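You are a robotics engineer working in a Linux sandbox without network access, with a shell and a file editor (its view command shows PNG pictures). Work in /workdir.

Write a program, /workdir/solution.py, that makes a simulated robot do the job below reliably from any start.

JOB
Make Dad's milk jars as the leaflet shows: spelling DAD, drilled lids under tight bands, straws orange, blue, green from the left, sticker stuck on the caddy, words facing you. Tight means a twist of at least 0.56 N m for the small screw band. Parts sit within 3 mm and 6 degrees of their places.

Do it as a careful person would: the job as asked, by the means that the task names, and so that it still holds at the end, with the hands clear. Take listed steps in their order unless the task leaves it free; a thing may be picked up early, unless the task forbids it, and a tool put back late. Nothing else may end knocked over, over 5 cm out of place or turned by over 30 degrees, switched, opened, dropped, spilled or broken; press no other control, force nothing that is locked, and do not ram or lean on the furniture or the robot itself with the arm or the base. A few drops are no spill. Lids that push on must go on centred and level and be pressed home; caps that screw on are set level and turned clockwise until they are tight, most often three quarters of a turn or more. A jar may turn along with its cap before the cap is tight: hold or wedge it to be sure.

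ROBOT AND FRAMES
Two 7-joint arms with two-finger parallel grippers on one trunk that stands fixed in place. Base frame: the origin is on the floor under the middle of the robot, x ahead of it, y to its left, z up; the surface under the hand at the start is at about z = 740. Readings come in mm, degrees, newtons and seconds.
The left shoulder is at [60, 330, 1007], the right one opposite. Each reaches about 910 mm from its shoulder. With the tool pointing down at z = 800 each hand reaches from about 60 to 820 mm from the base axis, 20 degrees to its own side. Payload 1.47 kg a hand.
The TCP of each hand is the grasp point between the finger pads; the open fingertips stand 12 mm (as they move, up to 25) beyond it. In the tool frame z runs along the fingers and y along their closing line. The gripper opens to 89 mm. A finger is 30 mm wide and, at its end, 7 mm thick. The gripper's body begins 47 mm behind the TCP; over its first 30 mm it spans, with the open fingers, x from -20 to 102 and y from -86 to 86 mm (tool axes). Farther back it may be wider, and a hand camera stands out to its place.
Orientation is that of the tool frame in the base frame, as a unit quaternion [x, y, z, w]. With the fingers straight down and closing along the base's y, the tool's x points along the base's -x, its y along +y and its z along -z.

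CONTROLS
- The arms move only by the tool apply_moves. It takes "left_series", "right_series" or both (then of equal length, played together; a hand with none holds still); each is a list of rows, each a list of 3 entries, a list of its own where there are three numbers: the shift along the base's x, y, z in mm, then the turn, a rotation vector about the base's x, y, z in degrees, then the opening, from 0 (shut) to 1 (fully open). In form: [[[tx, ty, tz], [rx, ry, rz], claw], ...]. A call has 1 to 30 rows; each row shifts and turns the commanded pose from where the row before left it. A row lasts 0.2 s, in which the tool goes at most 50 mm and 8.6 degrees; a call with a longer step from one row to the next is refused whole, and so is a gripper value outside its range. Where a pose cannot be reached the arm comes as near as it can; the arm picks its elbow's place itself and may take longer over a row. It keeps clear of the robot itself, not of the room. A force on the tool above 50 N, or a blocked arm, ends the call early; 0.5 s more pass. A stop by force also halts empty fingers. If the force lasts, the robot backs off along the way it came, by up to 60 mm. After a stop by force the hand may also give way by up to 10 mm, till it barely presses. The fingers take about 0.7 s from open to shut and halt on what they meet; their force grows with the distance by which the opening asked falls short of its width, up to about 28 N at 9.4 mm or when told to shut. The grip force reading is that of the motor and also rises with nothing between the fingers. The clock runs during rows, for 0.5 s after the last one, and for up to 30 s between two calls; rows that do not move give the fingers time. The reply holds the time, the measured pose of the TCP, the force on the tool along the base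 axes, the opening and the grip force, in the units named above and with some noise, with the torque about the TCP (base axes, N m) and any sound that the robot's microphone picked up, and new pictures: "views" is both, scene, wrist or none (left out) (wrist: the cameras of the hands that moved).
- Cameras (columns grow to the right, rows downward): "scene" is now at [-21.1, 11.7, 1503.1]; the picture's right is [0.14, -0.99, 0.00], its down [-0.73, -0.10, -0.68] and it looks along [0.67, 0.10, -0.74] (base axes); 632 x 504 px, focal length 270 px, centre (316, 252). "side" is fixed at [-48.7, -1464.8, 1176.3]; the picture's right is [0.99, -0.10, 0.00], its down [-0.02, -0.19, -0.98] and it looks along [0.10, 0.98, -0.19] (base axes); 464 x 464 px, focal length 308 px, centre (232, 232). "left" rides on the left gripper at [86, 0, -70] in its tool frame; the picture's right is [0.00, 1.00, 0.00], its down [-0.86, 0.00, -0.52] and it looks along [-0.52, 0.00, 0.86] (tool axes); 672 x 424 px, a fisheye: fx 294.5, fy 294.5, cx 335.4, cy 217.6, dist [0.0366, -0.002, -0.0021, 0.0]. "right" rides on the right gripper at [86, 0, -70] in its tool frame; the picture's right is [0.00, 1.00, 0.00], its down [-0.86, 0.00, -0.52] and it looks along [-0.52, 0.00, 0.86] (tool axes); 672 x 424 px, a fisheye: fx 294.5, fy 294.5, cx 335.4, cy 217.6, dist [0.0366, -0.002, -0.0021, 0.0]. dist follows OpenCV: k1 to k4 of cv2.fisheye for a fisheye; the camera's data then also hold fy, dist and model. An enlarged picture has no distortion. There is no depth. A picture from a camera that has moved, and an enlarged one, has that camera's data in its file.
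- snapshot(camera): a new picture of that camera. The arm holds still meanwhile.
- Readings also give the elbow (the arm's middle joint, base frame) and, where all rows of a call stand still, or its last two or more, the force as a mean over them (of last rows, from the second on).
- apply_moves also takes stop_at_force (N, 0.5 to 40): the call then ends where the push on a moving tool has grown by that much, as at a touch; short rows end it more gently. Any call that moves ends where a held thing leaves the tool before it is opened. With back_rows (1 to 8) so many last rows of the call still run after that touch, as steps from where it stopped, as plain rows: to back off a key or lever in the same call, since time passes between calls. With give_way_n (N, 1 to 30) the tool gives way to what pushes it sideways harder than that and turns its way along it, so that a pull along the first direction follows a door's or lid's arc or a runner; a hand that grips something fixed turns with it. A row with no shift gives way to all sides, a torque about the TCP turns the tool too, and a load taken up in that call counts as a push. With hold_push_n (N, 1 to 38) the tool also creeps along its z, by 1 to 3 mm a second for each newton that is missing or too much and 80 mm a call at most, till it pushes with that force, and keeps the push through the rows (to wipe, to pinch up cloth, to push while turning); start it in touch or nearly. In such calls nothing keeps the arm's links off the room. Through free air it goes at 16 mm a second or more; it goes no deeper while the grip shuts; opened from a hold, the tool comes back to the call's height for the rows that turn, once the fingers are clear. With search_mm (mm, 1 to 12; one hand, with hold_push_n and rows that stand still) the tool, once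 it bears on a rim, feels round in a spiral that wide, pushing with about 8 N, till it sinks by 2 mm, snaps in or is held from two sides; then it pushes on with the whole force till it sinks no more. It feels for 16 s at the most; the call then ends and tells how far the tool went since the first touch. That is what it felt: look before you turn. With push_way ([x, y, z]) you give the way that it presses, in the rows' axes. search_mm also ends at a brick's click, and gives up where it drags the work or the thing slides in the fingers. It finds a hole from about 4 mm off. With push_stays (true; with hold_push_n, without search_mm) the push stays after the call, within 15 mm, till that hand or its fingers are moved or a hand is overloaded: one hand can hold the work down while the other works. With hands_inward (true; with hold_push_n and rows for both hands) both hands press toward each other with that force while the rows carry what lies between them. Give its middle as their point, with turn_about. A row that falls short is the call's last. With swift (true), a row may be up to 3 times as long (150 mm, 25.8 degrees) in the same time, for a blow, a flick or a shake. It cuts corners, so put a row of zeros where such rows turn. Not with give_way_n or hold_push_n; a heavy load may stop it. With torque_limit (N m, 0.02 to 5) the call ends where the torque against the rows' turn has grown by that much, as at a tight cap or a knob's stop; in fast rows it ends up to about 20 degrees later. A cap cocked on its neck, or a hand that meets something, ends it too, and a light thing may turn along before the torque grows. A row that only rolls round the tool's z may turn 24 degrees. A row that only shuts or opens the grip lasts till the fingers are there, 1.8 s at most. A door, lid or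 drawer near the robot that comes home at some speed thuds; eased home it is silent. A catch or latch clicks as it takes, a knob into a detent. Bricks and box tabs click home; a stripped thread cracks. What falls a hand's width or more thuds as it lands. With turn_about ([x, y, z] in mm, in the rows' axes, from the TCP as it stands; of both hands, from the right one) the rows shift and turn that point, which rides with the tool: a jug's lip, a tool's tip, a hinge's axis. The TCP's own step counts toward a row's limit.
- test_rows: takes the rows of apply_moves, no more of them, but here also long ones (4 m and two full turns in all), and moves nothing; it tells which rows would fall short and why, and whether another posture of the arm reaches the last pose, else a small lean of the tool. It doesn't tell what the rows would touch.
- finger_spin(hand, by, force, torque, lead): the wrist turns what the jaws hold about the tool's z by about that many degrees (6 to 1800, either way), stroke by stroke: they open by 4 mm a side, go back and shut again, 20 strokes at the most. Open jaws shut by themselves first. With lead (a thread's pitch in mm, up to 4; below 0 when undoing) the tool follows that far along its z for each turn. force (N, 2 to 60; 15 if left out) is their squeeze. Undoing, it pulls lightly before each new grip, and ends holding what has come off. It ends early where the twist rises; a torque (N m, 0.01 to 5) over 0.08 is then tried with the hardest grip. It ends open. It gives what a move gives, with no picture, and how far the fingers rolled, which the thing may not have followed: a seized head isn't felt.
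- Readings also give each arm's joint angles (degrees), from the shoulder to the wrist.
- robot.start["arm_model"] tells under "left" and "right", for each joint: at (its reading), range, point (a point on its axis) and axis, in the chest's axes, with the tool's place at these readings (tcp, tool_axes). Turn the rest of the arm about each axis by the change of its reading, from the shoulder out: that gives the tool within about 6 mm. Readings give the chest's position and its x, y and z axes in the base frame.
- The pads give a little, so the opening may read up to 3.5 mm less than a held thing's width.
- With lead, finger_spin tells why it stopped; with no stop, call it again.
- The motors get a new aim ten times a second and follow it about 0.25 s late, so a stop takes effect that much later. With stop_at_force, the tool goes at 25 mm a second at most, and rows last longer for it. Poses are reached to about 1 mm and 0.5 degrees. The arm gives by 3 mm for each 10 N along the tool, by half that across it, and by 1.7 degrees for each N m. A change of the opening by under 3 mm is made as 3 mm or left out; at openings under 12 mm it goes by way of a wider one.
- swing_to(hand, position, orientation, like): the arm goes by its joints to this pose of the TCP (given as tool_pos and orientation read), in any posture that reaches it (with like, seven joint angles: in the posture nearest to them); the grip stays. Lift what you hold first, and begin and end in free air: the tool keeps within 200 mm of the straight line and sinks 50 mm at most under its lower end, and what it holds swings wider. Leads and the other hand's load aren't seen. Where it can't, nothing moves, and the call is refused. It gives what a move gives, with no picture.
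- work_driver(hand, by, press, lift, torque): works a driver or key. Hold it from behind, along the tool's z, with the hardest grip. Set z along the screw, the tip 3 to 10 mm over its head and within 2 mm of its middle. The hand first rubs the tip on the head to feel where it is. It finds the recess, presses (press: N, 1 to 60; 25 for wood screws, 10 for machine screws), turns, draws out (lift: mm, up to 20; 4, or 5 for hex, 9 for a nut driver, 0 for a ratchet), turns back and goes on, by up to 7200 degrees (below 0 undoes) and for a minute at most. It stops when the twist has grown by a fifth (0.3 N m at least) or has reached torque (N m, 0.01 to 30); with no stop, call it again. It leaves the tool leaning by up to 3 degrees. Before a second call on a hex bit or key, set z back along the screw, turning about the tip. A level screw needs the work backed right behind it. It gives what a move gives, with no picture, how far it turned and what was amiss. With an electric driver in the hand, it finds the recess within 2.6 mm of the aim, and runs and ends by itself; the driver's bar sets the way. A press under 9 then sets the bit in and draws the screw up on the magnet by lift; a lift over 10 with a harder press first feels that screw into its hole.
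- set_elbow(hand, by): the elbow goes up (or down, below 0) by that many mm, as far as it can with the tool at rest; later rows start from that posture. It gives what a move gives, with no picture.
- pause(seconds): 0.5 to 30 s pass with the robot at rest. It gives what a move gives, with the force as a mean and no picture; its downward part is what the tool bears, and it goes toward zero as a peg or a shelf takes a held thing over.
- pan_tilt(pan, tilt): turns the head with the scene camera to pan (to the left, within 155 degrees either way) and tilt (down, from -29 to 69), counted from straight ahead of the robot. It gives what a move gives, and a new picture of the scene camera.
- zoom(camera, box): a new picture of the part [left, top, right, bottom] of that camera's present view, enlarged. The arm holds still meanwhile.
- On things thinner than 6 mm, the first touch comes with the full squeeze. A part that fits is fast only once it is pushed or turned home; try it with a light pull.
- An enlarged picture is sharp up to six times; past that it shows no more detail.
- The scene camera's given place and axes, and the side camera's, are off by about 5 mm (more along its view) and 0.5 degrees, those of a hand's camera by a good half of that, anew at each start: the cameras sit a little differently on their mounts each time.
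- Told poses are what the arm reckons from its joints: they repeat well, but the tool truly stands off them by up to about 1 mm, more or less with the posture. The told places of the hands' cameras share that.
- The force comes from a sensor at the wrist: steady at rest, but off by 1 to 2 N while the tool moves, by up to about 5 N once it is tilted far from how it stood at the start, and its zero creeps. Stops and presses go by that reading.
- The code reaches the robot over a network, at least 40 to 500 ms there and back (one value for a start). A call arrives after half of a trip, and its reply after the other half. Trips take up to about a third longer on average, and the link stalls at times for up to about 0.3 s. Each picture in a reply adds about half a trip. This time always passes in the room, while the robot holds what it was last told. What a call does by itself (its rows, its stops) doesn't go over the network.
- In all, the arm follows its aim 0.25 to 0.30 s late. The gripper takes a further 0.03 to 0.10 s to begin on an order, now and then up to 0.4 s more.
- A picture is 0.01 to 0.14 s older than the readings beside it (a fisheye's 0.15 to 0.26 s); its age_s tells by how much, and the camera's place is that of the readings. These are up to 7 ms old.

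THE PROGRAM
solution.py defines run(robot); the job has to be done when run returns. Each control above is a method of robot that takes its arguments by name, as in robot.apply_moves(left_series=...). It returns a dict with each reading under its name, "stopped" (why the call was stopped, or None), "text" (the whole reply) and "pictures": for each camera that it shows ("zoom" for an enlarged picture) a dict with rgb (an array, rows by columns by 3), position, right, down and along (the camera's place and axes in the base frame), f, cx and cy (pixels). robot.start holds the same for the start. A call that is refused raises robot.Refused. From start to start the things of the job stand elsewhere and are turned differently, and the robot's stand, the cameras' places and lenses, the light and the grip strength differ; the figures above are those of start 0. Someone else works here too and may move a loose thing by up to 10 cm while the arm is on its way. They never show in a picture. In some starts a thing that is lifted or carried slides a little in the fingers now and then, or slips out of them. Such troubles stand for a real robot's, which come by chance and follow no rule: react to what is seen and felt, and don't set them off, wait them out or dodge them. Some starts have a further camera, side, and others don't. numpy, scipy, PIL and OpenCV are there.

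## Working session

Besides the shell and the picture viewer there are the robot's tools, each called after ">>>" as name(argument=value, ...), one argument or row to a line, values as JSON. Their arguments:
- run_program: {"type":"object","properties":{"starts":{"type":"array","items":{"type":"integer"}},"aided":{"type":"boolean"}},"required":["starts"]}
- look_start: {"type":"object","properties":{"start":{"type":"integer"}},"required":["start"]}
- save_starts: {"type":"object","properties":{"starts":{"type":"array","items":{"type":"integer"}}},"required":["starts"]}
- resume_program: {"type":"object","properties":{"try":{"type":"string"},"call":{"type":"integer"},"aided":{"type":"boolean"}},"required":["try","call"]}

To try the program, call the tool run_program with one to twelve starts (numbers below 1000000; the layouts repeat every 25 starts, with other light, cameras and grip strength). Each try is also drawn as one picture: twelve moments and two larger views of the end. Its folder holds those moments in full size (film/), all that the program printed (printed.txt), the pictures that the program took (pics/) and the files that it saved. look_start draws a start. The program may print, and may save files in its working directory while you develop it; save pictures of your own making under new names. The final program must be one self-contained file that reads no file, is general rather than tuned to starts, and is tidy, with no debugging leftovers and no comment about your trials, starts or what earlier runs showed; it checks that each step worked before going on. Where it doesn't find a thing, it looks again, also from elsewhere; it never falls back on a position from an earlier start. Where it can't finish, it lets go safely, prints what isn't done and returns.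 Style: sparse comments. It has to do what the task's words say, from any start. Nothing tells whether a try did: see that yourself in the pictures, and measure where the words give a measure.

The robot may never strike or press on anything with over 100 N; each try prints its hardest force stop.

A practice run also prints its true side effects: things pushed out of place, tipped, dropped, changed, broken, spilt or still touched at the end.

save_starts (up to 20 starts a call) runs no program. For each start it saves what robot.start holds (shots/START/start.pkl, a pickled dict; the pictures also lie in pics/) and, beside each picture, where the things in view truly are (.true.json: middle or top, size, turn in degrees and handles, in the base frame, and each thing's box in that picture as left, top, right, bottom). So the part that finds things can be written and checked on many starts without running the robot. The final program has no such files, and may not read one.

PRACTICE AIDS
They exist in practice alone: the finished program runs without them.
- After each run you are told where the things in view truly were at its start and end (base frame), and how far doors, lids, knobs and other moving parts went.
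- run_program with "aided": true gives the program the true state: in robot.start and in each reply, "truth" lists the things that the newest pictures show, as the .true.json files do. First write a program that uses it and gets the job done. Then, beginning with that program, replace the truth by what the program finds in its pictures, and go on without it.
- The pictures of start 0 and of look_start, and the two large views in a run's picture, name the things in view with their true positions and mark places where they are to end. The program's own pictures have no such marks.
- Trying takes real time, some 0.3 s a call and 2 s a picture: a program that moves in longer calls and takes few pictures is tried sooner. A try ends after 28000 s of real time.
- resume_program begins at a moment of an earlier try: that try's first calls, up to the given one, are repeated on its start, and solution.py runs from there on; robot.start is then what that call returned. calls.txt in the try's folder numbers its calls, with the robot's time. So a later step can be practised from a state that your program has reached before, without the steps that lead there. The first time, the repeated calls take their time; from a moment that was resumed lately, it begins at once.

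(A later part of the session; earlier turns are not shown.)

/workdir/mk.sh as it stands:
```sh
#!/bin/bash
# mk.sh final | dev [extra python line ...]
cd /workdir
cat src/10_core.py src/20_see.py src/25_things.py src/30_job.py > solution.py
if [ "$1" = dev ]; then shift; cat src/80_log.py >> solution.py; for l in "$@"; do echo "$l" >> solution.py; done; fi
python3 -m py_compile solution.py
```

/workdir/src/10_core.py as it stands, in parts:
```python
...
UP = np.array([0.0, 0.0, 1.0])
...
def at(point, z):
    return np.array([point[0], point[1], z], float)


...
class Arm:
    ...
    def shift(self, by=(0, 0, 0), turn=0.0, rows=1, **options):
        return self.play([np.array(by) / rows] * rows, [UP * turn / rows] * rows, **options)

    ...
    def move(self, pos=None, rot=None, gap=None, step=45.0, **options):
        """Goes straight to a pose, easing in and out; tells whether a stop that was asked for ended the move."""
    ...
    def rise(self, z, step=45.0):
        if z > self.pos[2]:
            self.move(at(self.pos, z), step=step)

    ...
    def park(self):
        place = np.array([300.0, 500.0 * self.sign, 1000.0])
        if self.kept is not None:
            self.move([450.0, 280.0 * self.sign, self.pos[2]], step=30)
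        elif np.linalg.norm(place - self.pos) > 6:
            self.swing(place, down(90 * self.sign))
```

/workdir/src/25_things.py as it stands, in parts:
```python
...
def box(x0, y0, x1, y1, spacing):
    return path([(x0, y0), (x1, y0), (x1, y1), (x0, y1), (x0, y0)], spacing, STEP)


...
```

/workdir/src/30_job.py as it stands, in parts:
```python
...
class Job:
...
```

View /workdir/pics/m.png

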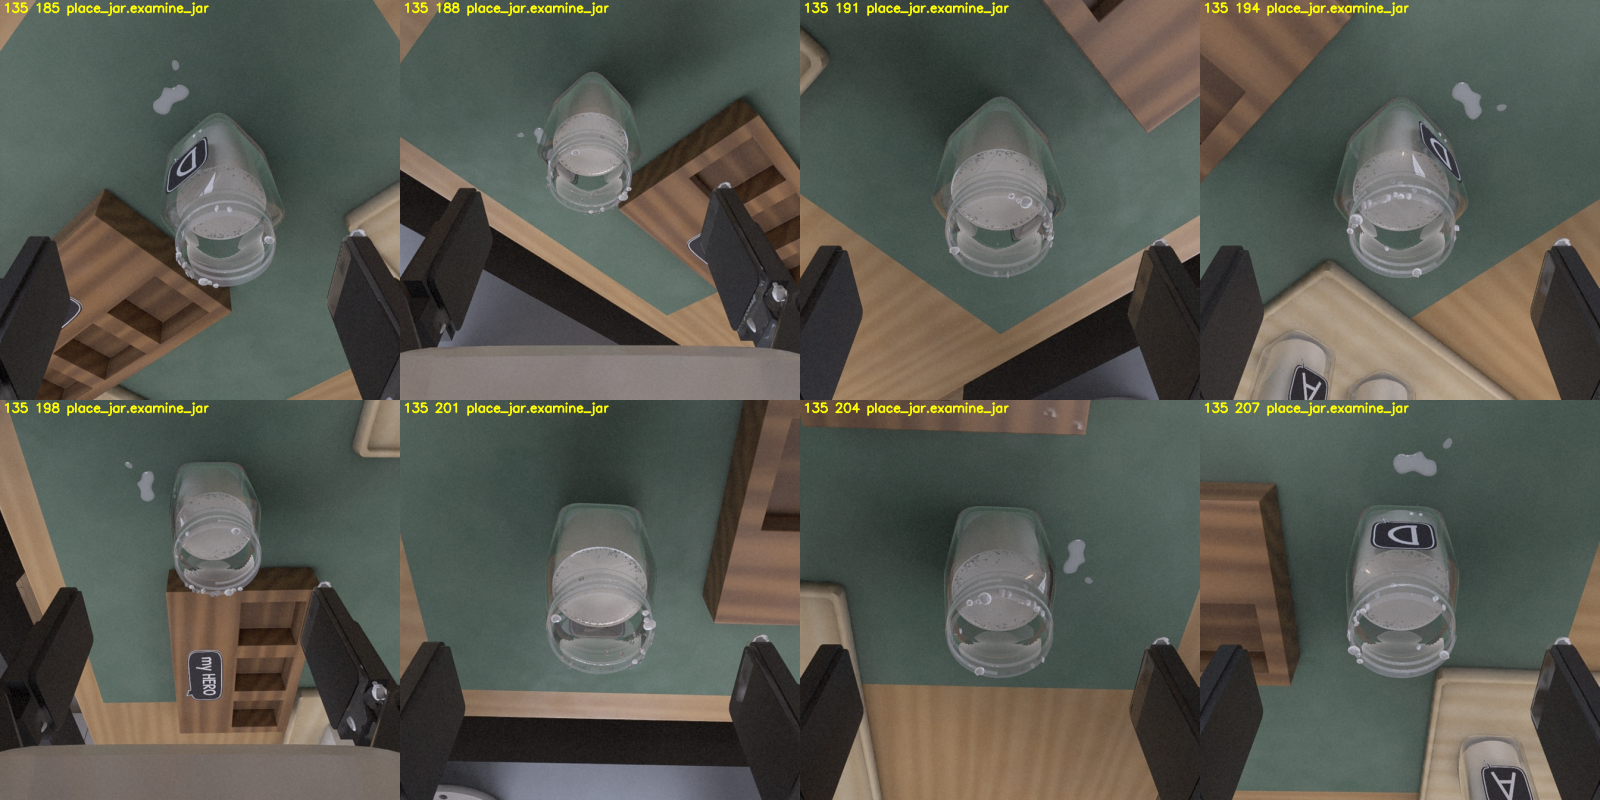

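```bash
cd /workdir && awk '/===== laying/{f=1} f' runs/047_start68/say.txt | cut -c1-210 | head -34; grep -E "^#(7[0-9]|8[0-9]|9[0-9]|10[0-9]) " runs/047_start68/moves.txt | cut -c1-200 | grep -v pause
```

```text
#41 85s ===== laying the sticker time 64.7
#44 90s survey sticker 0.81(561,-256) 0.44(816,172) 0.44(807,73)
#48 97s lay_sticker.peel_sticker.examine.see sticker 0.78 [ 571.34 -259.46  786.78] yaw -89.9 tilt 0.0 true [570.0, -261.0] yaw -90 tilt 0 z [786.0, 787.0]
#53 105s lay_sticker.peel_sticker.confirm.see sticker 0.44 [ 570.75 -259.56  786.91] yaw -90.0 tilt 0.0 true [570.0, -261.0] yaw -90 tilt 0 z [786.0, 787.0]
#58 121s    lay_sticker.peel_sticker left [571.6, -176.4, 774.2] F [1.0, -0.7, 0.3] T [0.07, 0.11, -0.05] gap 0.0 stopped in row 9 (left hand): the force on the tool changed by as much
#59 143s    lay_sticker.peel_sticker left [570.7, -175.6, 773.9] F [0.8, -0.6, 18.1] T [0.03, 0.12, -0.07] gap 0.0 
#60 145s lay_sticker.peel_sticker.confirm.see sticker 0.45 [ 570.73 -259.55  786.77] yaw -90.0 tilt 0.0 true [570.0, -261.0] yaw -90 tilt 0 z [786.0, 787.0]
#68 194s    lay_sticker.peel_sticker right [540.1, -253.2, 797.1] F [2.8, -0.4, 2.1] T [0.07, 0.42, 0.01] gap 24.0 
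#79 287s INJECT raise ('laying the sticker', 'lay_sticker') [427.1, -4.6, 899.9]
#79 287s TROUBLE lay_sticker injected
#89 316s survey caddy 0.86(418,-2) 0.69(471,-2) 0.63(418,-76) 0.59(418,70) 0.53(538,-238) 0.53(471,-76)
#94 328s lay_sticker.visit_caddy.measure_caddy.see caddy 0.86 [427.73  -3.91 773.01] yaw 0.5 tilt 0.0 true [429.0, -5.0] yaw -90 tilt 0 z [740.0, 774.0]
#97 334s lay_sticker.visit_caddy.measure_caddy.see caddy 0.86 [428.07  -4.14 772.97] yaw 0.5 tilt 0.0 true [429.0, -5.0] yaw -90 tilt 0 z [740.0, 774.0]
#103 361s lay_sticker.confirm_caddy.confirm.see caddy 0.82 [427.48  -4.63 773.62] yaw 0.6 tilt 0.0 true [429.0, -5.0] yaw -90 tilt 0 z [740.0, 774.0]
#105 365s lay_sticker.see sticker 0.13 [398.7   -5.02 794.42] yaw -96.9 tilt 4.6 true [386.0, 9.0] yaw -13 tilt 22 z [778.0, 813.0]
#105 365s TROUBLE lay_sticker.see the sticker is not where it was
#115 390s survey caddy 0.86(418,-2) 0.68(471,-2) 0.62(418,-76) 0.59(418,70) 0.55(538,-238) 0.53(471,-76)
#120 404s lay_sticker.visit_caddy.measure_caddy.see caddy 0.86 [427.57  -4.12 773.01] yaw 0.5 tilt 0.0 true [429.0, -5.0] yaw -90 tilt 0 z [740.0, 774.0]
#123 408s lay_sticker.visit_caddy.measure_caddy.see caddy 0.86 [428.13  -4.17 772.94] yaw 0.5 tilt 0.0 true [429.0, -5.0] yaw -90 tilt 0 z [740.0, 774.0]
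#129 434s lay_sticker.confirm_caddy.confirm.see caddy 0.83 [427.53  -4.74 773.7 ] yaw 0.6 tilt 0.0 true [429.0, -5.0] yaw -90 tilt 0 z [740.0, 774.0]
#131 438s lay_sticker.see sticker 0.07 [389.52   0.09 795.15] yaw -91.2 tilt 2.2 true [376.0, 11.0] yaw 40 tilt 22 z [784.0, 817.0]
#131 438s TROUBLE lay_sticker.see the sticker is not where it was
#141 464s survey caddy 0.85(418,-2) 0.69(471,-2) 0.62(418,-76) 0.59(418,70) 0.56(538,-238) 0.52(471,-76)
#146 476s lay_sticker.visit_caddy.measure_caddy.see caddy 0.86 [427.63  -3.91 773.2 ] yaw 0.5 tilt 0.0 true [429.0, -5.0] yaw -90 tilt 0 z [740.0, 774.0]
#149 481s lay_sticker.visit_caddy.measure_caddy.see caddy 0.86 [428.07  -4.18 772.87] yaw 0.5 tilt 0.0 true [429.0, -5.0] yaw -90 tilt 0 z [740.0, 774.0]
#155 506s lay_sticker.confirm_caddy.confirm.see caddy 0.82 [427.77  -4.61 773.58] yaw 0.6 tilt 0.0 true [429.0, -5.0] yaw -90 tilt 0 z [740.0, 774.0]
#157 510s lay_sticker.see sticker 0.10 [387.17   0.72 794.29] yaw -80.5 tilt 3.0 true [372.0, 7.0] yaw 68 tilt 22 z [788.0, 814.0]
#157 510s TROUBLE lay_sticker.see the sticker is not where it was
#167 534s survey caddy 0.86(418,-2) 0.69(471,-2) 0.62(418,-76) 0.59(418,70) 0.55(538,-238) 0.52(471,-76)
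#172 545s lay_sticker.visit_caddy.measure_caddy.see caddy 0.86 [427.74  -3.87 773.13] yaw 0.5 tilt 0.0 true [429.0, -5.0] yaw -90 tilt 0 z [740.0, 774.0]
#175 551s lay_sticker.visit_caddy.measure_caddy.see caddy 0.86 [428.13  -4.19 773.05] yaw 0.5 tilt 0.0 true [429.0, -5.0] yaw -90 tilt 0 z [740.0, 774.0]
#181 577s lay_sticker.confirm_caddy.confirm.see caddy 0.82 [427.59  -4.55 773.59] yaw 0.6 tilt 0.0 true [429.0, -5.0] yaw -90 tilt 0 z [740.0, 774.0]
#183 581s lay_sticker.see sticker 0.09 [385.53   1.47 794.04] yaw -78.7 tilt 4.2 true [372.0, 7.0] yaw 70 tilt 22 z [790.0, 813.0]
#183 581s TROUBLE lay_sticker.see the sticker is not where it was
#70 104.0 lay_sticker.peel_sticker apply_moves r n1 d[0. 0. 0.] r[0. 0. 0.] g0.0  -> [540.6, -252.9, 800.1] F [3.2, 0.5, 7.1] T [-0.04, 0.14, 0.02] g 1.6 j [ 12  47   9 147  24 -84  89] 
#71 106.0 lay_sticker.peel_sticker apply_moves r n7 d[ 0.  0. 14.] r[0. 0. 0.] g0.0  -> [539.5, -253.6, 810.6] F [3.0, -0.4, 2.0] T [0.08, 0.42, 0.01] g 0.4 j [ 12  44  10 149  24 -82  89] 
#72 107.7 lay_sticker.peel_sticker apply_moves r n5 d[ 0.  0. 26.] r[0. 0. 0.] g0.0  -> [539.5, -253.6, 836.1] F [2.9, -0.5, 1.9] T [0.08, 0.4, 0.03] g 0.4 j [ 12  38  11 151  26 -79  88] 
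#73 109.0 lay_sticker.peel_sticker apply_moves l n3 d[ 0.  0. 22.] r[0. 0. 0.] g0.0  -> [566.2, -170.9, 776.8] F [0.9, -0.8, -0.2] T [0.08, 0.1, -0.05] g 0.0 j [ 30  48  17  96  20   6 -46] 
#75 111.5 lay_sticker.peel_sticker apply_moves l n3 d[ 0.  0. 83.] r[0. 0. 0.] g0.0  -> [566.0, -171.7, 860.8] F [0.8, -0.8, -0.1] T [0.09, 0.08, -0.04] g 0.0 j [ 32  38  15  97  19  15 -41] 
#76 115.0 lay_sticker.peel_sticker apply_moves l n14 d[-116.3  371.3   90. ] r[25.22 23.27 34.91] g0.0  -> [449.4, 200.5, 950.8] F [-0.3, 0.0, 0.1] T [-0.01, -0.05, 0.0] g 0.0 j [ 27 -10  -8 131  -1  
#77 119.5 lay_sticker apply_moves r n19 d[-177.01  255.3     3.65] r[-0.02  0.01  0.48] g0.0  -> [362.4, 2.2, 840.1] F [3.0, -0.4, 1.9] T [0.08, 0.41, 0.02] g 0.4 j [ 62  45  21 129  83 -81  79] 
#78 120.7 lay_sticker apply_moves r n3 d[  0.   0. -35.] r[0. 0. 0.] g0.0  -> [362.7, 2.4, 804.8] F [2.9, -0.3, 2.0] T [0.06, 0.42, 0.0] g 0.4 j [ 66  50  16 126  82 -79  84] 
#79 123.0 lay_sticker apply_moves l n8 d[ -22.64 -204.13  -50.  ] r[ 0.   -0.   30.59] g88.8  -> [427.1, -4.6, 899.9] F [-0.1, 0.1, 0.1] T [-0.02, -0.02, -0.01] g 88.8 j [ 37   9   6 117  -1  54  44] 
#80 124.3 let_go apply_moves r n3 d[ 0.  0. 15.] r[0. 0. 0.] g0.0  -> [362.5, 2.0, 819.7] F [2.9, -0.4, 2.0] T [0.06, 0.41, 0.01] g 0.4 j [ 66  47  16 128  83 -79  82] 
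#81 125.8 let_go apply_moves r n4 d[  0.     0.   114.75] r[0. 0. 0.] g0.0  -> [363.0, 1.1, 934.4] F [2.9, -0.3, 1.8] T [0.07, 0.39, 0.01] g 0.4 j [ 63  28  20 130  91 -76  65] 
#82 129.4 let_go apply_moves r n15 d[  87.51 -281.7     0.  ] r[0. 0. 0.] g0.0  -> [450.2, -280.1, 934.5] F [2.8, -0.4, 2.1] T [0.07, 0.42, 0.01] g 0.4 j [ 32   2  -4 176  31 -67  90] 
#83 130.7 let_go apply_moves l n3 d[ 0.  0. 15.] r[0. 0. 0.] g88.8  -> [427.1, -4.3, 915.9] F [0.1, 0.2, 0.1] T [-0.03, 0.01, 0.0] g 88.8 j [ 37   8   6 116  -1  56  44] 
#84 131.6 let_go apply_moves l n1 d[ 0.   0.  19.1] r[0. 0. 0.] g88.8  -> [426.8, -3.7, 935.2] F [0.0, 0.1, 0.2] T [-0.03, -0.01, 0.0] g 88.8 j [ 36   7   6 114  -1  59  44] 
#85 134.7 let_go swing_to l  {'hand': 'left', 'position': [300.0, 500.0, 1000.0]} -> [300.5, 499.3, 999.9] F [0.1, 0.2, 0.1] T [-0.04, 0.01, -0.01] g 88.8 j [-36 -36   0 144   0  73  54] 
#86 135.6 lay_sticker.visit_caddy.survey_caddy apply_moves r n1 d[ 0. -0.  0.] r[0. 0. 0.] g0.0  -> [450.2, -279.6, 934.6] F [2.9, -0.3, 1.9] T [0.06, 0.4, 0.01] g 0.4 j [ 32   2  -4 176  31 -67  90] 
#87 135.6 lay_sticker.visit_caddy.survey_caddy.survey.<genexpr>.overview zoom r  {'camera': 'scene'}
#88 135.6 lay_sticker.visit_caddy.survey_caddy.survey.<genexpr>.overview zoom r  {'camera': 'scene'}
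#89 135.6 lay_sticker.visit_caddy.survey_caddy.survey.<genexpr>.overview zoom r  {'camera': 'scene'}
#90 140.0 lay_sticker.visit_caddy swing_to l  {'hand': 'left', 'position': [384.5777777777778, -2.9555555555555557, 960.0]} -> [384.8, -4.6, 959.7] F [-0.1, -0.2, 0.1] T [0.0, -0.02, 0.0] g 88.8 j [ 4
#91 140.9 lay_sticker.visit_caddy apply_moves l n1 d[0. 0. 0.] r[0. 0. 0.] g88.8  -> [385.4, -3.4, 959.8] F [0.0, 0.0, -0.1] T [-0.01, -0.01, 0.0] g 88.8 j [ 40   0   6 118   0  62 136] 
#92 142.1 lay_sticker.visit_caddy.measure_caddy apply_moves l n2 d[  0.  30. -32.] r[0. 0. 0.] g88.8  -> [385.6, 26.9, 928.8] F [-0.1, 0.2, 0.1] T [-0.04, -0.02, 0.0] g 88.8 j [ 38  -2   5 126   0  56
#94 143.2 lay_sticker.visit_caddy.measure_caddy.see zoom l  {'camera': 'left'}
#95 145.2 lay_sticker.visit_caddy.measure_caddy apply_moves l n1 d[ 8.23 -0.91 -0.6 ] r[0.   0.   0.08] g88.8  -> [392.5, 26.2, 927.6] F [-0.2, 0.0, 0.1] T [-0.01, -0.04, -0.01] g 88.8 j [ 38  -1   4 
#97 146.3 lay_sticker.visit_caddy.measure_caddy.see zoom l  {'camera': 'left'}
#98 149.1 lay_sticker swing_to l  {'hand': 'left', 'position': [300.0, 500.0, 1000.0]} -> [299.5, 499.4, 1000.4] F [0.0, 0.0, 0.0] T [0.0, 0.01, -0.01] g 88.8 j [-36 -37   0 144   0  73  54] 
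#99 153.6 lay_sticker apply_moves r n19 d[-86.8  281.77 -94.75] r[-0.   -0.   -0.06] g0.0  -> [363.0, 2.3, 839.8] F [2.9, -0.4, 2.1] T [0.07, 0.43, 0.02] g 0.4 j [ 64  44  18 129  84 -79  80] 
#100 154.9 lay_sticker apply_moves r n3 d[  0.   0. -35.] r[0. 0. 0.] g0.0  -> [363.2, 2.2, 805.0] F [2.9, -0.3, 2.0] T [0.06, 0.42, 0.0] g 0.4 j [ 66  50  16 126  81 -80  84] 
#101 159.9 lay_sticker apply_moves l n18 d[ 128.07 -504.14 -100.  ] r[  0.     0.   -89.47] g88.8  -> [428.0, -3.8, 900.3] F [-0.2, -0.1, 0.1] T [0.0, -0.03, -0.01] g 88.8 j [  4  12  40 117 -10  54  
#103 161.1 lay_sticker.confirm_caddy.confirm.see zoom l  {'camera': 'left'}
#105 162.4 lay_sticker.see zoom l  {'camera': 'left'}
#106 164.0 let_go apply_moves r n3 d[ 0.  0. 15.] r[0. 0. 0.] g0.0  -> [363.1, 2.2, 820.4] F [3.0, -0.1, 2.0] T [0.06, 0.41, -0.02] g 0.4 j [ 65  48  17 128  82 -79  82] 
#107 165.5 let_go apply_moves r n4 d[  0.    0.  114.9] r[0. 0. 0.] g0.0  -> [363.1, 2.1, 935.8] F [3.0, -0.2, 2.1] T [0.06, 0.41, 0.0] g 0.4 j [ 62  28  22 130  91 -77  65] 
#108 169.1 let_go apply_moves r n15 d[  86.8 -282.2    0. ] r[0. 0. 0.] g0.0  -> [449.6, -280.5, 934.5] F [2.9, -0.4, 1.9] T [0.06, 0.4, 0.01] g 0.4 j [ 30   2  -3 176  31 -67  90] 
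#109 170.4 let_go apply_moves l n3 d[ 0.  0. 15.] r[0. 0. 0.] g88.8  -> [427.7, -3.9, 915.2] F [-0.2, 0.1, 0.2] T [-0.01, -0.03, -0.01] g 88.8 j [  4  11  41 116  -8  56  49] 
```

```bash
cd /workdir && cat > dev/x1.py <<'E'
def run(robot):
    if 'left_tool_pos' not in robot.start: robot.start = robot.pause(seconds=0.5)
    job = Job(robot); r = job.right; r.opening = 0
    def st(tag):
        q = robot.zoom(camera='scene', box=job.head.whole.box(r.pos, 150))
        print(tag, job.link.state['time'], r.pos, r.gap, [(t['centre'], t['yaw'], t['tilt']) for t in q['truth'] if 'sticker' in t['name'] and 'block' not in t['name']])
    job.left.park(); st('start')
    robot.pause(seconds=30); st('pause')
    r.shift(15*UP, rows=3); st('shift15')
    r.move(at(r.pos, 935), step=15); st('rise slow')
    r.move([450, -280, 935], step=15); st('park slow')
    r.move(); st('null')
    robot.pause(seconds=30); st('pause')
    r.move([363, 2, 840], step=25); st('back 25')
    r.move([363, 2, 805], step=25); st('down 25')
    r.rise(935); st('rise 45')
    r.move([450, -280, 935], step=30); st('park 30')
    r.move([363, 2, 840], step=25); st('back 25')
E
./mk.sh dev "$(cat dev/x1.py)"; sed -n 78,81p runs/047_start68/calls.txt | cut -c1-150
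```

```text
78 120.7 s apply_moves
79 123.0 s apply_moves
80 124.3 s apply_moves
81 125.8 s apply_moves
```

>>> resume_program(
  try="047_start68",
  call=79,
  aided=true,
)

```text
start 68: the program ran to its end; ended at 219 s after 27 calls; force stops 0; side effects: sip sticker is still touched; picture: runs/048_start68/film.png
truly, at the start (base frame, mm): oak jar caddy middle [545.0, 2.0, 757.0], turned 88.0 degrees; small mason jar middle [588.0, 309.0, 793.0], turned -89.0 degrees; small drilled lid middle [660.0, -185.0, 759.0], turned -90.0 degrees; striped straw middle [753.0, 291.0, 825.0], turned -89.0 degrees; small mason jar middle [604.0, 216.0, 793.0], turned -89.0 degrees; small drilled lid middle [660.0, -277.0, 759.0], turned -90.0 degrees; striped straw middle [752.0, 411.0, 825.0], turned -89.0 degrees; small mason jar middle [597.0, 402.0, 793.0], turned -89.0 degrees; small drilled lid middle [660.0, -369.0, 759.0], turned -90.0 degrees; striped straw middle [753.0, 351.0, 825.0], turned -89.0 degrees; speech bubble sticker middle [570.0, -261.0, 786.0], turned -90.0 degrees; small screw band middle [747.0, -185.0, 753.0], turned -90.0 degrees; small screw band middle [747.0, -369.0, 753.0], turned -90.0 degrees; small screw band middle [747.0, -277.0, 753.0], turned -90.0 degrees; jar tray middle [648.0, 310.0, 760.0], turned -89.0 degrees; lid tray middle [655.0, -280.0, 763.0], turned -90.0 degrees
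truly, at the end (base frame, mm): oak jar caddy middle [429.0, -5.0, 757.0], turned -90.0 degrees; small mason jar middle [588.0, 309.0, 793.0], turned -89.0 degrees; small drilled lid middle [660.0, -185.0, 759.0], turned -90.0 degrees; striped straw middle [753.0, 291.0, 825.0], turned -89.0 degrees; small mason jar middle [604.0, 216.0, 793.0], turned -89.0 degrees; small drilled lid middle [660.0, -277.0, 759.0], turned -90.0 degrees; striped straw middle [752.0, 411.0, 825.0], turned -89.0 degrees; small mason jar middle [597.0, 402.0, 793.0], turned -89.0 degrees; small drilled lid middle [660.0, -369.0, 759.0], turned -90.0 degrees; striped straw middle [753.0, 351.0, 825.0], turned -89.0 degrees; speech bubble sticker middle [393.0, -6.0, 827.0], turned -92.0 degrees; small screw band middle [747.0, -185.0, 753.0], turned -90.0 degrees; small screw band middle [747.0, -369.0, 753.0], turned -90.0 degrees; small screw band middle [747.0, -277.0, 753.0], turned -90.0 degrees; lid tray middle [655.0, -280.0, 763.0], turned -90.0 degrees
start 127.7 [362.4   2.  805. ] 0.4 [([392.0, -6.0, 792.0], -91.0, 22)]
pause 127.7 [362.4   2.  805. ] 0.4 [([392.0, -6.0, 792.0], -91.0, 22)]
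shift15 160.0 [362.4   2.  820. ] 0.4 [([392.0, -6.0, 807.0], -91.0, 22)]
rise slow 163.2 [362.4   2.  935. ] 0.4 [([393.0, -6.0, 923.0], -91.0, 22)]
park slow 170.1 [ 450. -280.  935.] 0.4 [([479.0, -288.0, 922.0], -91.0, 22)]
null 171.1 [ 450. -280.  935.] 0.4 [([479.0, -288.0, 922.0], -91.0, 22)]
pause 171.1 [ 450. -280.  935.] 0.4 [([479.0, -288.0, 922.0], -91.0, 22)]
back 25 206.6 [363.   2. 840.] 0.4 [([393.0, -6.0, 828.0], -91.0, 22)]
down 25 208.1 [363.   2. 805.] 0.4 [([393.0, -6.0, 792.0], -91.0, 22)]
rise 45 209.9 [363.   2. 935.] 0.4 [([392.0, -6.0, 922.0], -91.0, 22)]
park 30 213.8 [ 450. -280.  935.] 0.4 [([479.0, -289.0, 922.0], -92.0, 22)]
back 25 218.5 [363.   2. 840.] 0.4 [([393.0, -6.0, 827.0], -92.0, 22)]
```

```bash
cd /workdir && python3 - <<'E'
import json
for r in ('047_start68','047_start131'):
  print(r)
  for l in open('/workdir/runs/%s/log.jsonl'%r):
    d=json.loads(l)
    if 60<=d['n']<=135:
        print(d['n'],d['time'],d['tag'][-40:],[(t['centre'],t['yaw'],t['tilt']) for t in d['truth'] if t['name'].endswith('sticker')], d['state']['right_finger_gap'])
E
```

```text
047_start68
60 92.0 lay_sticker.peel_sticker.confirm.see [([570.0, -261.0, 786.0], -90.0, 0)] 24.0
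87 135.6 y.survey_caddy.survey.<genexpr>.overview [([473.0, -273.0, 925.0], -12.0, 22)] 0.4
88 135.6 y.survey_caddy.survey.<genexpr>.overview [([473.0, -273.0, 925.0], -12.0, 22)] 0.4
89 135.6 y.survey_caddy.survey.<genexpr>.overview [([473.0, -273.0, 925.0], -12.0, 22)] 0.4
94 143.2 ay_sticker.visit_caddy.measure_caddy.see [([472.0, -272.0, 925.0], -13.0, 22)] 0.4
97 146.3 ay_sticker.visit_caddy.measure_caddy.see [([472.0, -272.0, 925.0], -13.0, 22)] 0.4
103 161.1 lay_sticker.confirm_caddy.confirm.see [([386.0, 9.0, 796.0], -13.0, 22)] 0.4
105 162.4 lay_sticker.see [([386.0, 9.0, 796.0], -13.0, 22)] 0.4
113 174.7 y.survey_caddy.survey.<genexpr>.overview [([462.0, -271.0, 930.0], 41.0, 22)] 0.4
114 174.7 y.survey_caddy.survey.<genexpr>.overview [([462.0, -271.0, 930.0], 41.0, 22)] 0.4
115 174.7 y.survey_caddy.survey.<genexpr>.overview [([462.0, -271.0, 930.0], 41.0, 22)] 0.4
120 183.8 ay_sticker.visit_caddy.measure_caddy.see [([462.0, -271.0, 930.0], 41.0, 22)] 0.4
123 186.1 ay_sticker.visit_caddy.measure_caddy.see [([462.0, -271.0, 930.0], 41.0, 22)] 0.4
129 200.9 lay_sticker.confirm_caddy.confirm.see [([376.0, 11.0, 801.0], 40.0, 22)] 0.4
131 202.2 lay_sticker.see [([376.0, 11.0, 801.0], 40.0, 22)] 0.4
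047_start131
81 122.2 y.survey_caddy.survey.<genexpr>.overview [([466.0, -281.0, 928.0], -21.0, 22)] 0.3
82 122.2 y.survey_caddy.survey.<genexpr>.overview [([466.0, -281.0, 928.0], -21.0, 22)] 0.3
83 122.2 y.survey_caddy.survey.<genexpr>.overview [([466.0, -281.0, 928.0], -21.0, 22)] 0.3
88 131.1 ay_sticker.visit_caddy.measure_caddy.see [([466.0, -281.0, 928.0], -20.0, 22)] 0.3
91 133.3 ay_sticker.visit_caddy.measure_caddy.see [([466.0, -281.0, 928.0], -20.0, 22)] 0.3
97 147.1 lay_sticker.confirm_caddy.confirm.see [([379.0, -2.0, 800.0], -20.0, 22)] 0.3
99 148.4 lay_sticker.see [([379.0, -2.0, 800.0], -20.0, 22)] 0.3
107 159.9 y.survey_caddy.survey.<genexpr>.overview [([468.0, -284.0, 927.0], 79.0, 22)] 0.3
108 159.9 y.survey_caddy.survey.<genexpr>.overview [([468.0, -284.0, 927.0], 79.0, 22)] 0.3
109 159.9 y.survey_caddy.survey.<genexpr>.overview [([468.0, -284.0, 927.0], 79.0, 22)] 0.3
114 167.1 ay_sticker.visit_caddy.measure_caddy.see [([468.0, -284.0, 927.0], 79.0, 22)] 0.3
117 169.3 ay_sticker.visit_caddy.measure_caddy.see [([468.0, -284.0, 927.0], 79.0, 22)] 0.3
123 183.2 lay_sticker.confirm_caddy.confirm.see [([381.0, -5.0, 799.0], 79.0, 22)] 0.3
125 184.5 lay_sticker.see [([381.0, -5.0, 799.0], 79.0, 22)] 0.3
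133 195.8 y.survey_caddy.survey.<genexpr>.overview [([468.0, -284.0, 928.0], 88.0, 22)] 0.3
134 195.8 y.survey_caddy.survey.<genexpr>.overview [([468.0, -284.0, 928.0], 88.0, 22)] 0.3
135 195.8 y.survey_caddy.survey.<genexpr>.overview [([468.0, -284.0, 928.0], 88.0, 22)] 0.3
```

```bash
cd /workdir && cat dev/v2.py | head -60; awk '/===== jar 3/{f=1} f' runs/047_start135/say.txt | cut -c1-210 | head -24; python3 - <<'E'
import json
for l in open('/workdir/runs/047_start135/log.jsonl'):
    d=json.loads(l)
    if d['step']=='jar 3' and 'overview' in d['tag'] and d['n']<480:
        print(d['n'],d['cam'],[(t['centre']) for t in d['truth'] if 'mason' in t['name']])
E
```

```text
exec(open('/workdir/dev/lg.py').read().split("if __name__")[0])
for f in ('10_core','20_see','25_things'): exec(open('/workdir/src/%s.py'%f).read())
def view(e):
    p=pic(e);v=View(p);s=e['state']
    if e['cam'] in('left','right'):
        R=Rotation.from_quat(s[e['cam']+'_orientation']).as_matrix();v.origin=v.origin+R@np.array(e['lens'][e['cam']])
    v.rgb=p['rgb'];return v
def tool(e,h='right'):
    s=e['state'];return np.array(s[h+'_tool_pos']),Rotation.from_quat(s[h+'_orientation']).as_matrix()
def draw(v,outline,pos,rot=np.eye(3),im=None,col=(255,0,0)):
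    if im is None: im=(255*(v.rgb/255.)**.75).astype(np.uint8).copy()
    sh=outline.seen_from(rot.T@(v.origin-pos)).placed(pos,rot)
    for x,y in v.project(sh.points): cv2.circle(im,(int(round(x*4)),int(round(y*4))),5,col,-1,cv2.LINE_AA,2)
    return im
#378 1190s ===== jar 3 time 620.6
#382 1198s survey jar 0.66(452,-83) 0.43(456,-12)
#385 1204s survey jar 0.66(452,-83) 0.44(456,-12)
#391 1215s survey jar 0.48(451,-84)
#391 1215s TROUBLE place_jar no jar was found
#398 1227s survey caddy 0.70(418,-11) 0.59(471,-11) 0.54(418,62) 0.53(418,-85) 0.50(652,-144) 0.50(602,-256)
#403 1236s place_jar.visit_caddy.measure_caddy.see caddy 0.72 [427.33  -8.89 774.41] yaw 0.8 tilt 0.0 true [428.0, -9.0] yaw -89 tilt 0 z [740.0, 774.0]
#406 1240s place_jar.visit_caddy.measure_caddy.see caddy 0.69 [427.74  -8.67 774.42] yaw 0.8 tilt 0.0 true [428.0, -9.0] yaw -89 tilt 0 z [740.0, 774.0]
#410 1248s survey jar 0.65(452,-83) 0.45(456,-13)
#413 1254s survey jar 0.66(452,-83) 0.44(457,-10)
#419 1264s survey jar 0.45(451,-84)
#419 1264s TROUBLE place_jar no jar was found
#426 1274s survey caddy 0.70(418,-11) 0.59(471,-11) 0.54(418,62) 0.53(418,-85) 0.50(652,-144) 0.50(602,-256)
#431 1282s place_jar.visit_caddy.measure_caddy.see caddy 0.72 [427.64  -9.15 774.41] yaw 0.9 tilt 0.0 true [428.0, -9.0] yaw -89 tilt 0 z [740.0, 774.0]
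#434 1285s place_jar.visit_caddy.measure_caddy.see caddy 0.69 [427.81  -9.14 774.39] yaw 0.8 tilt 0.0 true [428.0, -9.0] yaw -89 tilt 0 z [740.0, 774.0]
#438 1293s survey jar 0.66(452,-83) 0.44(456,-12)
#441 1300s survey jar 0.66(452,-83) 0.44(454,-7)
#447 1311s survey jar 0.46(451,-84)
#447 1311s TROUBLE place_jar no jar was found
#454 1323s survey caddy 0.70(418,-11) 0.59(471,-11) 0.54(418,62) 0.53(418,-85) 0.50(652,-144) 0.50(602,-256)
#459 1333s place_jar.visit_caddy.measure_caddy.see caddy 0.71 [427.71  -8.79 774.35] yaw 0.9 tilt 0.0 true [428.0, -9.0] yaw -89 tilt 0 z [740.0, 774.0]
#462 1337s place_jar.visit_caddy.measure_caddy.see caddy 0.69 [427.87  -8.93 774.57] yaw 0.8 tilt 0.0 true [428.0, -9.0] yaw -89 tilt 0 z [740.0, 774.0]
#466 1345s survey jar 0.65(452,-83) 0.44(454,-13)
#469 1351s survey jar 0.65(452,-83) 0.44(456,-13)
380 scene [[317.0, 185.0, 787.0], [455.0, -7.0, 799.0], [454.0, -82.0, 799.0]]
381 scene [[317.0, 185.0, 787.0], [455.0, -7.0, 799.0], [454.0, -82.0, 799.0]]
382 scene [[317.0, 185.0, 787.0], [455.0, -7.0, 799.0], [454.0, -82.0, 799.0]]
383 scene [[317.0, 185.0, 787.0], [455.0, -7.0, 799.0], [454.0, -82.0, 799.0]]
384 scene [[317.0, 185.0, 787.0], [455.0, -7.0, 799.0], [454.0, -82.0, 799.0]]
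385 scene [[317.0, 185.0, 787.0], [455.0, -7.0, 799.0], [454.0, -82.0, 799.0]]
388 left [[317.0, 185.0, 787.0], [455.0, -7.0, 799.0], [454.0, -82.0, 799.0]]
391 left [[317.0, 185.0, 787.0], [455.0, -7.0, 799.0], [454.0, -82.0, 799.0]]
396 scene [[317.0, 185.0, 787.0], [455.0, -7.0, 799.0], [454.0, -82.0, 799.0]]
397 scene [[317.0, 185.0, 787.0], [455.0, -7.0, 799.0], [454.0, -82.0, 799.0]]
398 scene [[317.0, 185.0, 787.0], [455.0, -7.0, 799.0], [454.0, -82.0, 799.0]]
408 scene [[317.0, 185.0, 787.0], [455.0, -7.0, 799.0], [454.0, -82.0, 799.0]]
409 scene [[317.0, 185.0, 787.0], [455.0, -7.0, 799.0], [454.0, -82.0, 799.0]]
410 scene [[317.0, 185.0, 787.0], [455.0, -7.0, 799.0], [454.0, -82.0, 799.0]]
411 scene [[317.0, 185.0, 787.0], [455.0, -7.0, 799.0], [454.0, -82.0, 799.0]]
412 scene [[317.0, 185.0, 787.0], [455.0, -7.0, 799.0], [454.0, -82.0, 799.0]]
413 scene [[317.0, 185.0, 787.0], [455.0, -7.0, 799.0], [454.0, -82.0, 799.0]]
416 left [[317.0, 185.0, 787.0], [455.0, -7.0, 799.0], [454.0, -82.0, 799.0]]
419 left [[317.0, 185.0, 787.0], [455.0, -7.0, 799.0], [454.0, -82.0, 799.0]]
424 scene [[317.0, 185.0, 787.0], [455.0, -7.0, 799.0], [454.0, -82.0, 799.0]]
425 scene [[317.0, 185.0, 787.0], [455.0, -7.0, 799.0], [454.0, -82.0, 799.0]]
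426 scene [[317.0, 185.0, 787.0], [455.0, -7.0, 799.0], [454.0, -82.0, 799.0]]
436 scene [[317.0, 185.0, 787.0], [455.0, -7.0, 799.0], [454.0, -82.0, 799.0]]
437 scene [[317.0, 185.0, 787.0], [455.0, -7.0, 799.0], [454.0, -82.0, 799.0]]
438 scene [[317.0, 185.0, 787.0], [455.0, -7.0, 799.0], [454.0, -82.0, 799.0]]
439 scene [[317.0, 185.0, 787.0], [455.0, -7.0, 799.0], [454.0, -82.0, 799.0]]
440 scene [[317.0, 185.0, 787.0], [455.0, -7.0, 799.0], [454.0, -82.0, 799.0]]
441 scene [[317.0, 185.0, 787.0], [455.0, -7.0, 799.0], [454.0, -82.0, 799.0]]
444 left [[317.0, 185.0, 787.0], [455.0, -7.0, 799.0], [454.0, -82.0, 799.0]]
447 left [[317.0, 185.0, 787.0], [455.0, -7.0, 799.0], [454.0, -82.0, 799.0]]
452 scene [[317.0, 185.0, 787.0], [455.0, -7.0, 799.0], [454.0, -82.0, 799.0]]
453 scene [[317.0, 185.0, 787.0], [455.0, -7.0, 799.0], [454.0, -82.0, 799.0]]
454 scene [[317.0, 185.0, 787.0], [455.0, -7.0, 799.0], [454.0, -82.0, 799.0]]
464 scene [[317.0, 185.0, 787.0], [455.0, -7.0, 799.0], [454.0, -82.0, 799.0]]
465 scene [[317.0, 185.0, 787.0], [455.0, -7.0, 799.0], [454.0, -82.0, 799.0]]
466 scene [[317.0, 185.0, 787.0], [455.0, -7.0, 799.0], [454.0, -82.0, 799.0]]
467 scene [[317.0, 185.0, 787.0], [455.0, -7.0, 799.0], [454.0, -82.0, 799.0]]
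468 scene [[317.0, 185.0, 787.0], [455.0, -7.0, 799.0], [454.0, -82.0, 799.0]]
469 scene [[317.0, 185.0, 787.0], [455.0, -7.0, 799.0], [454.0, -82.0, 799.0]]
472 left [[317.0, 185.0, 787.0], [455.0, -7.0, 799.0], [454.0, -82.0, 799.0]]
475 left [[317.0, 185.0, 787.0], [455.0, -7.0, 799.0], [454.0, -82.0, 799.0]]
```

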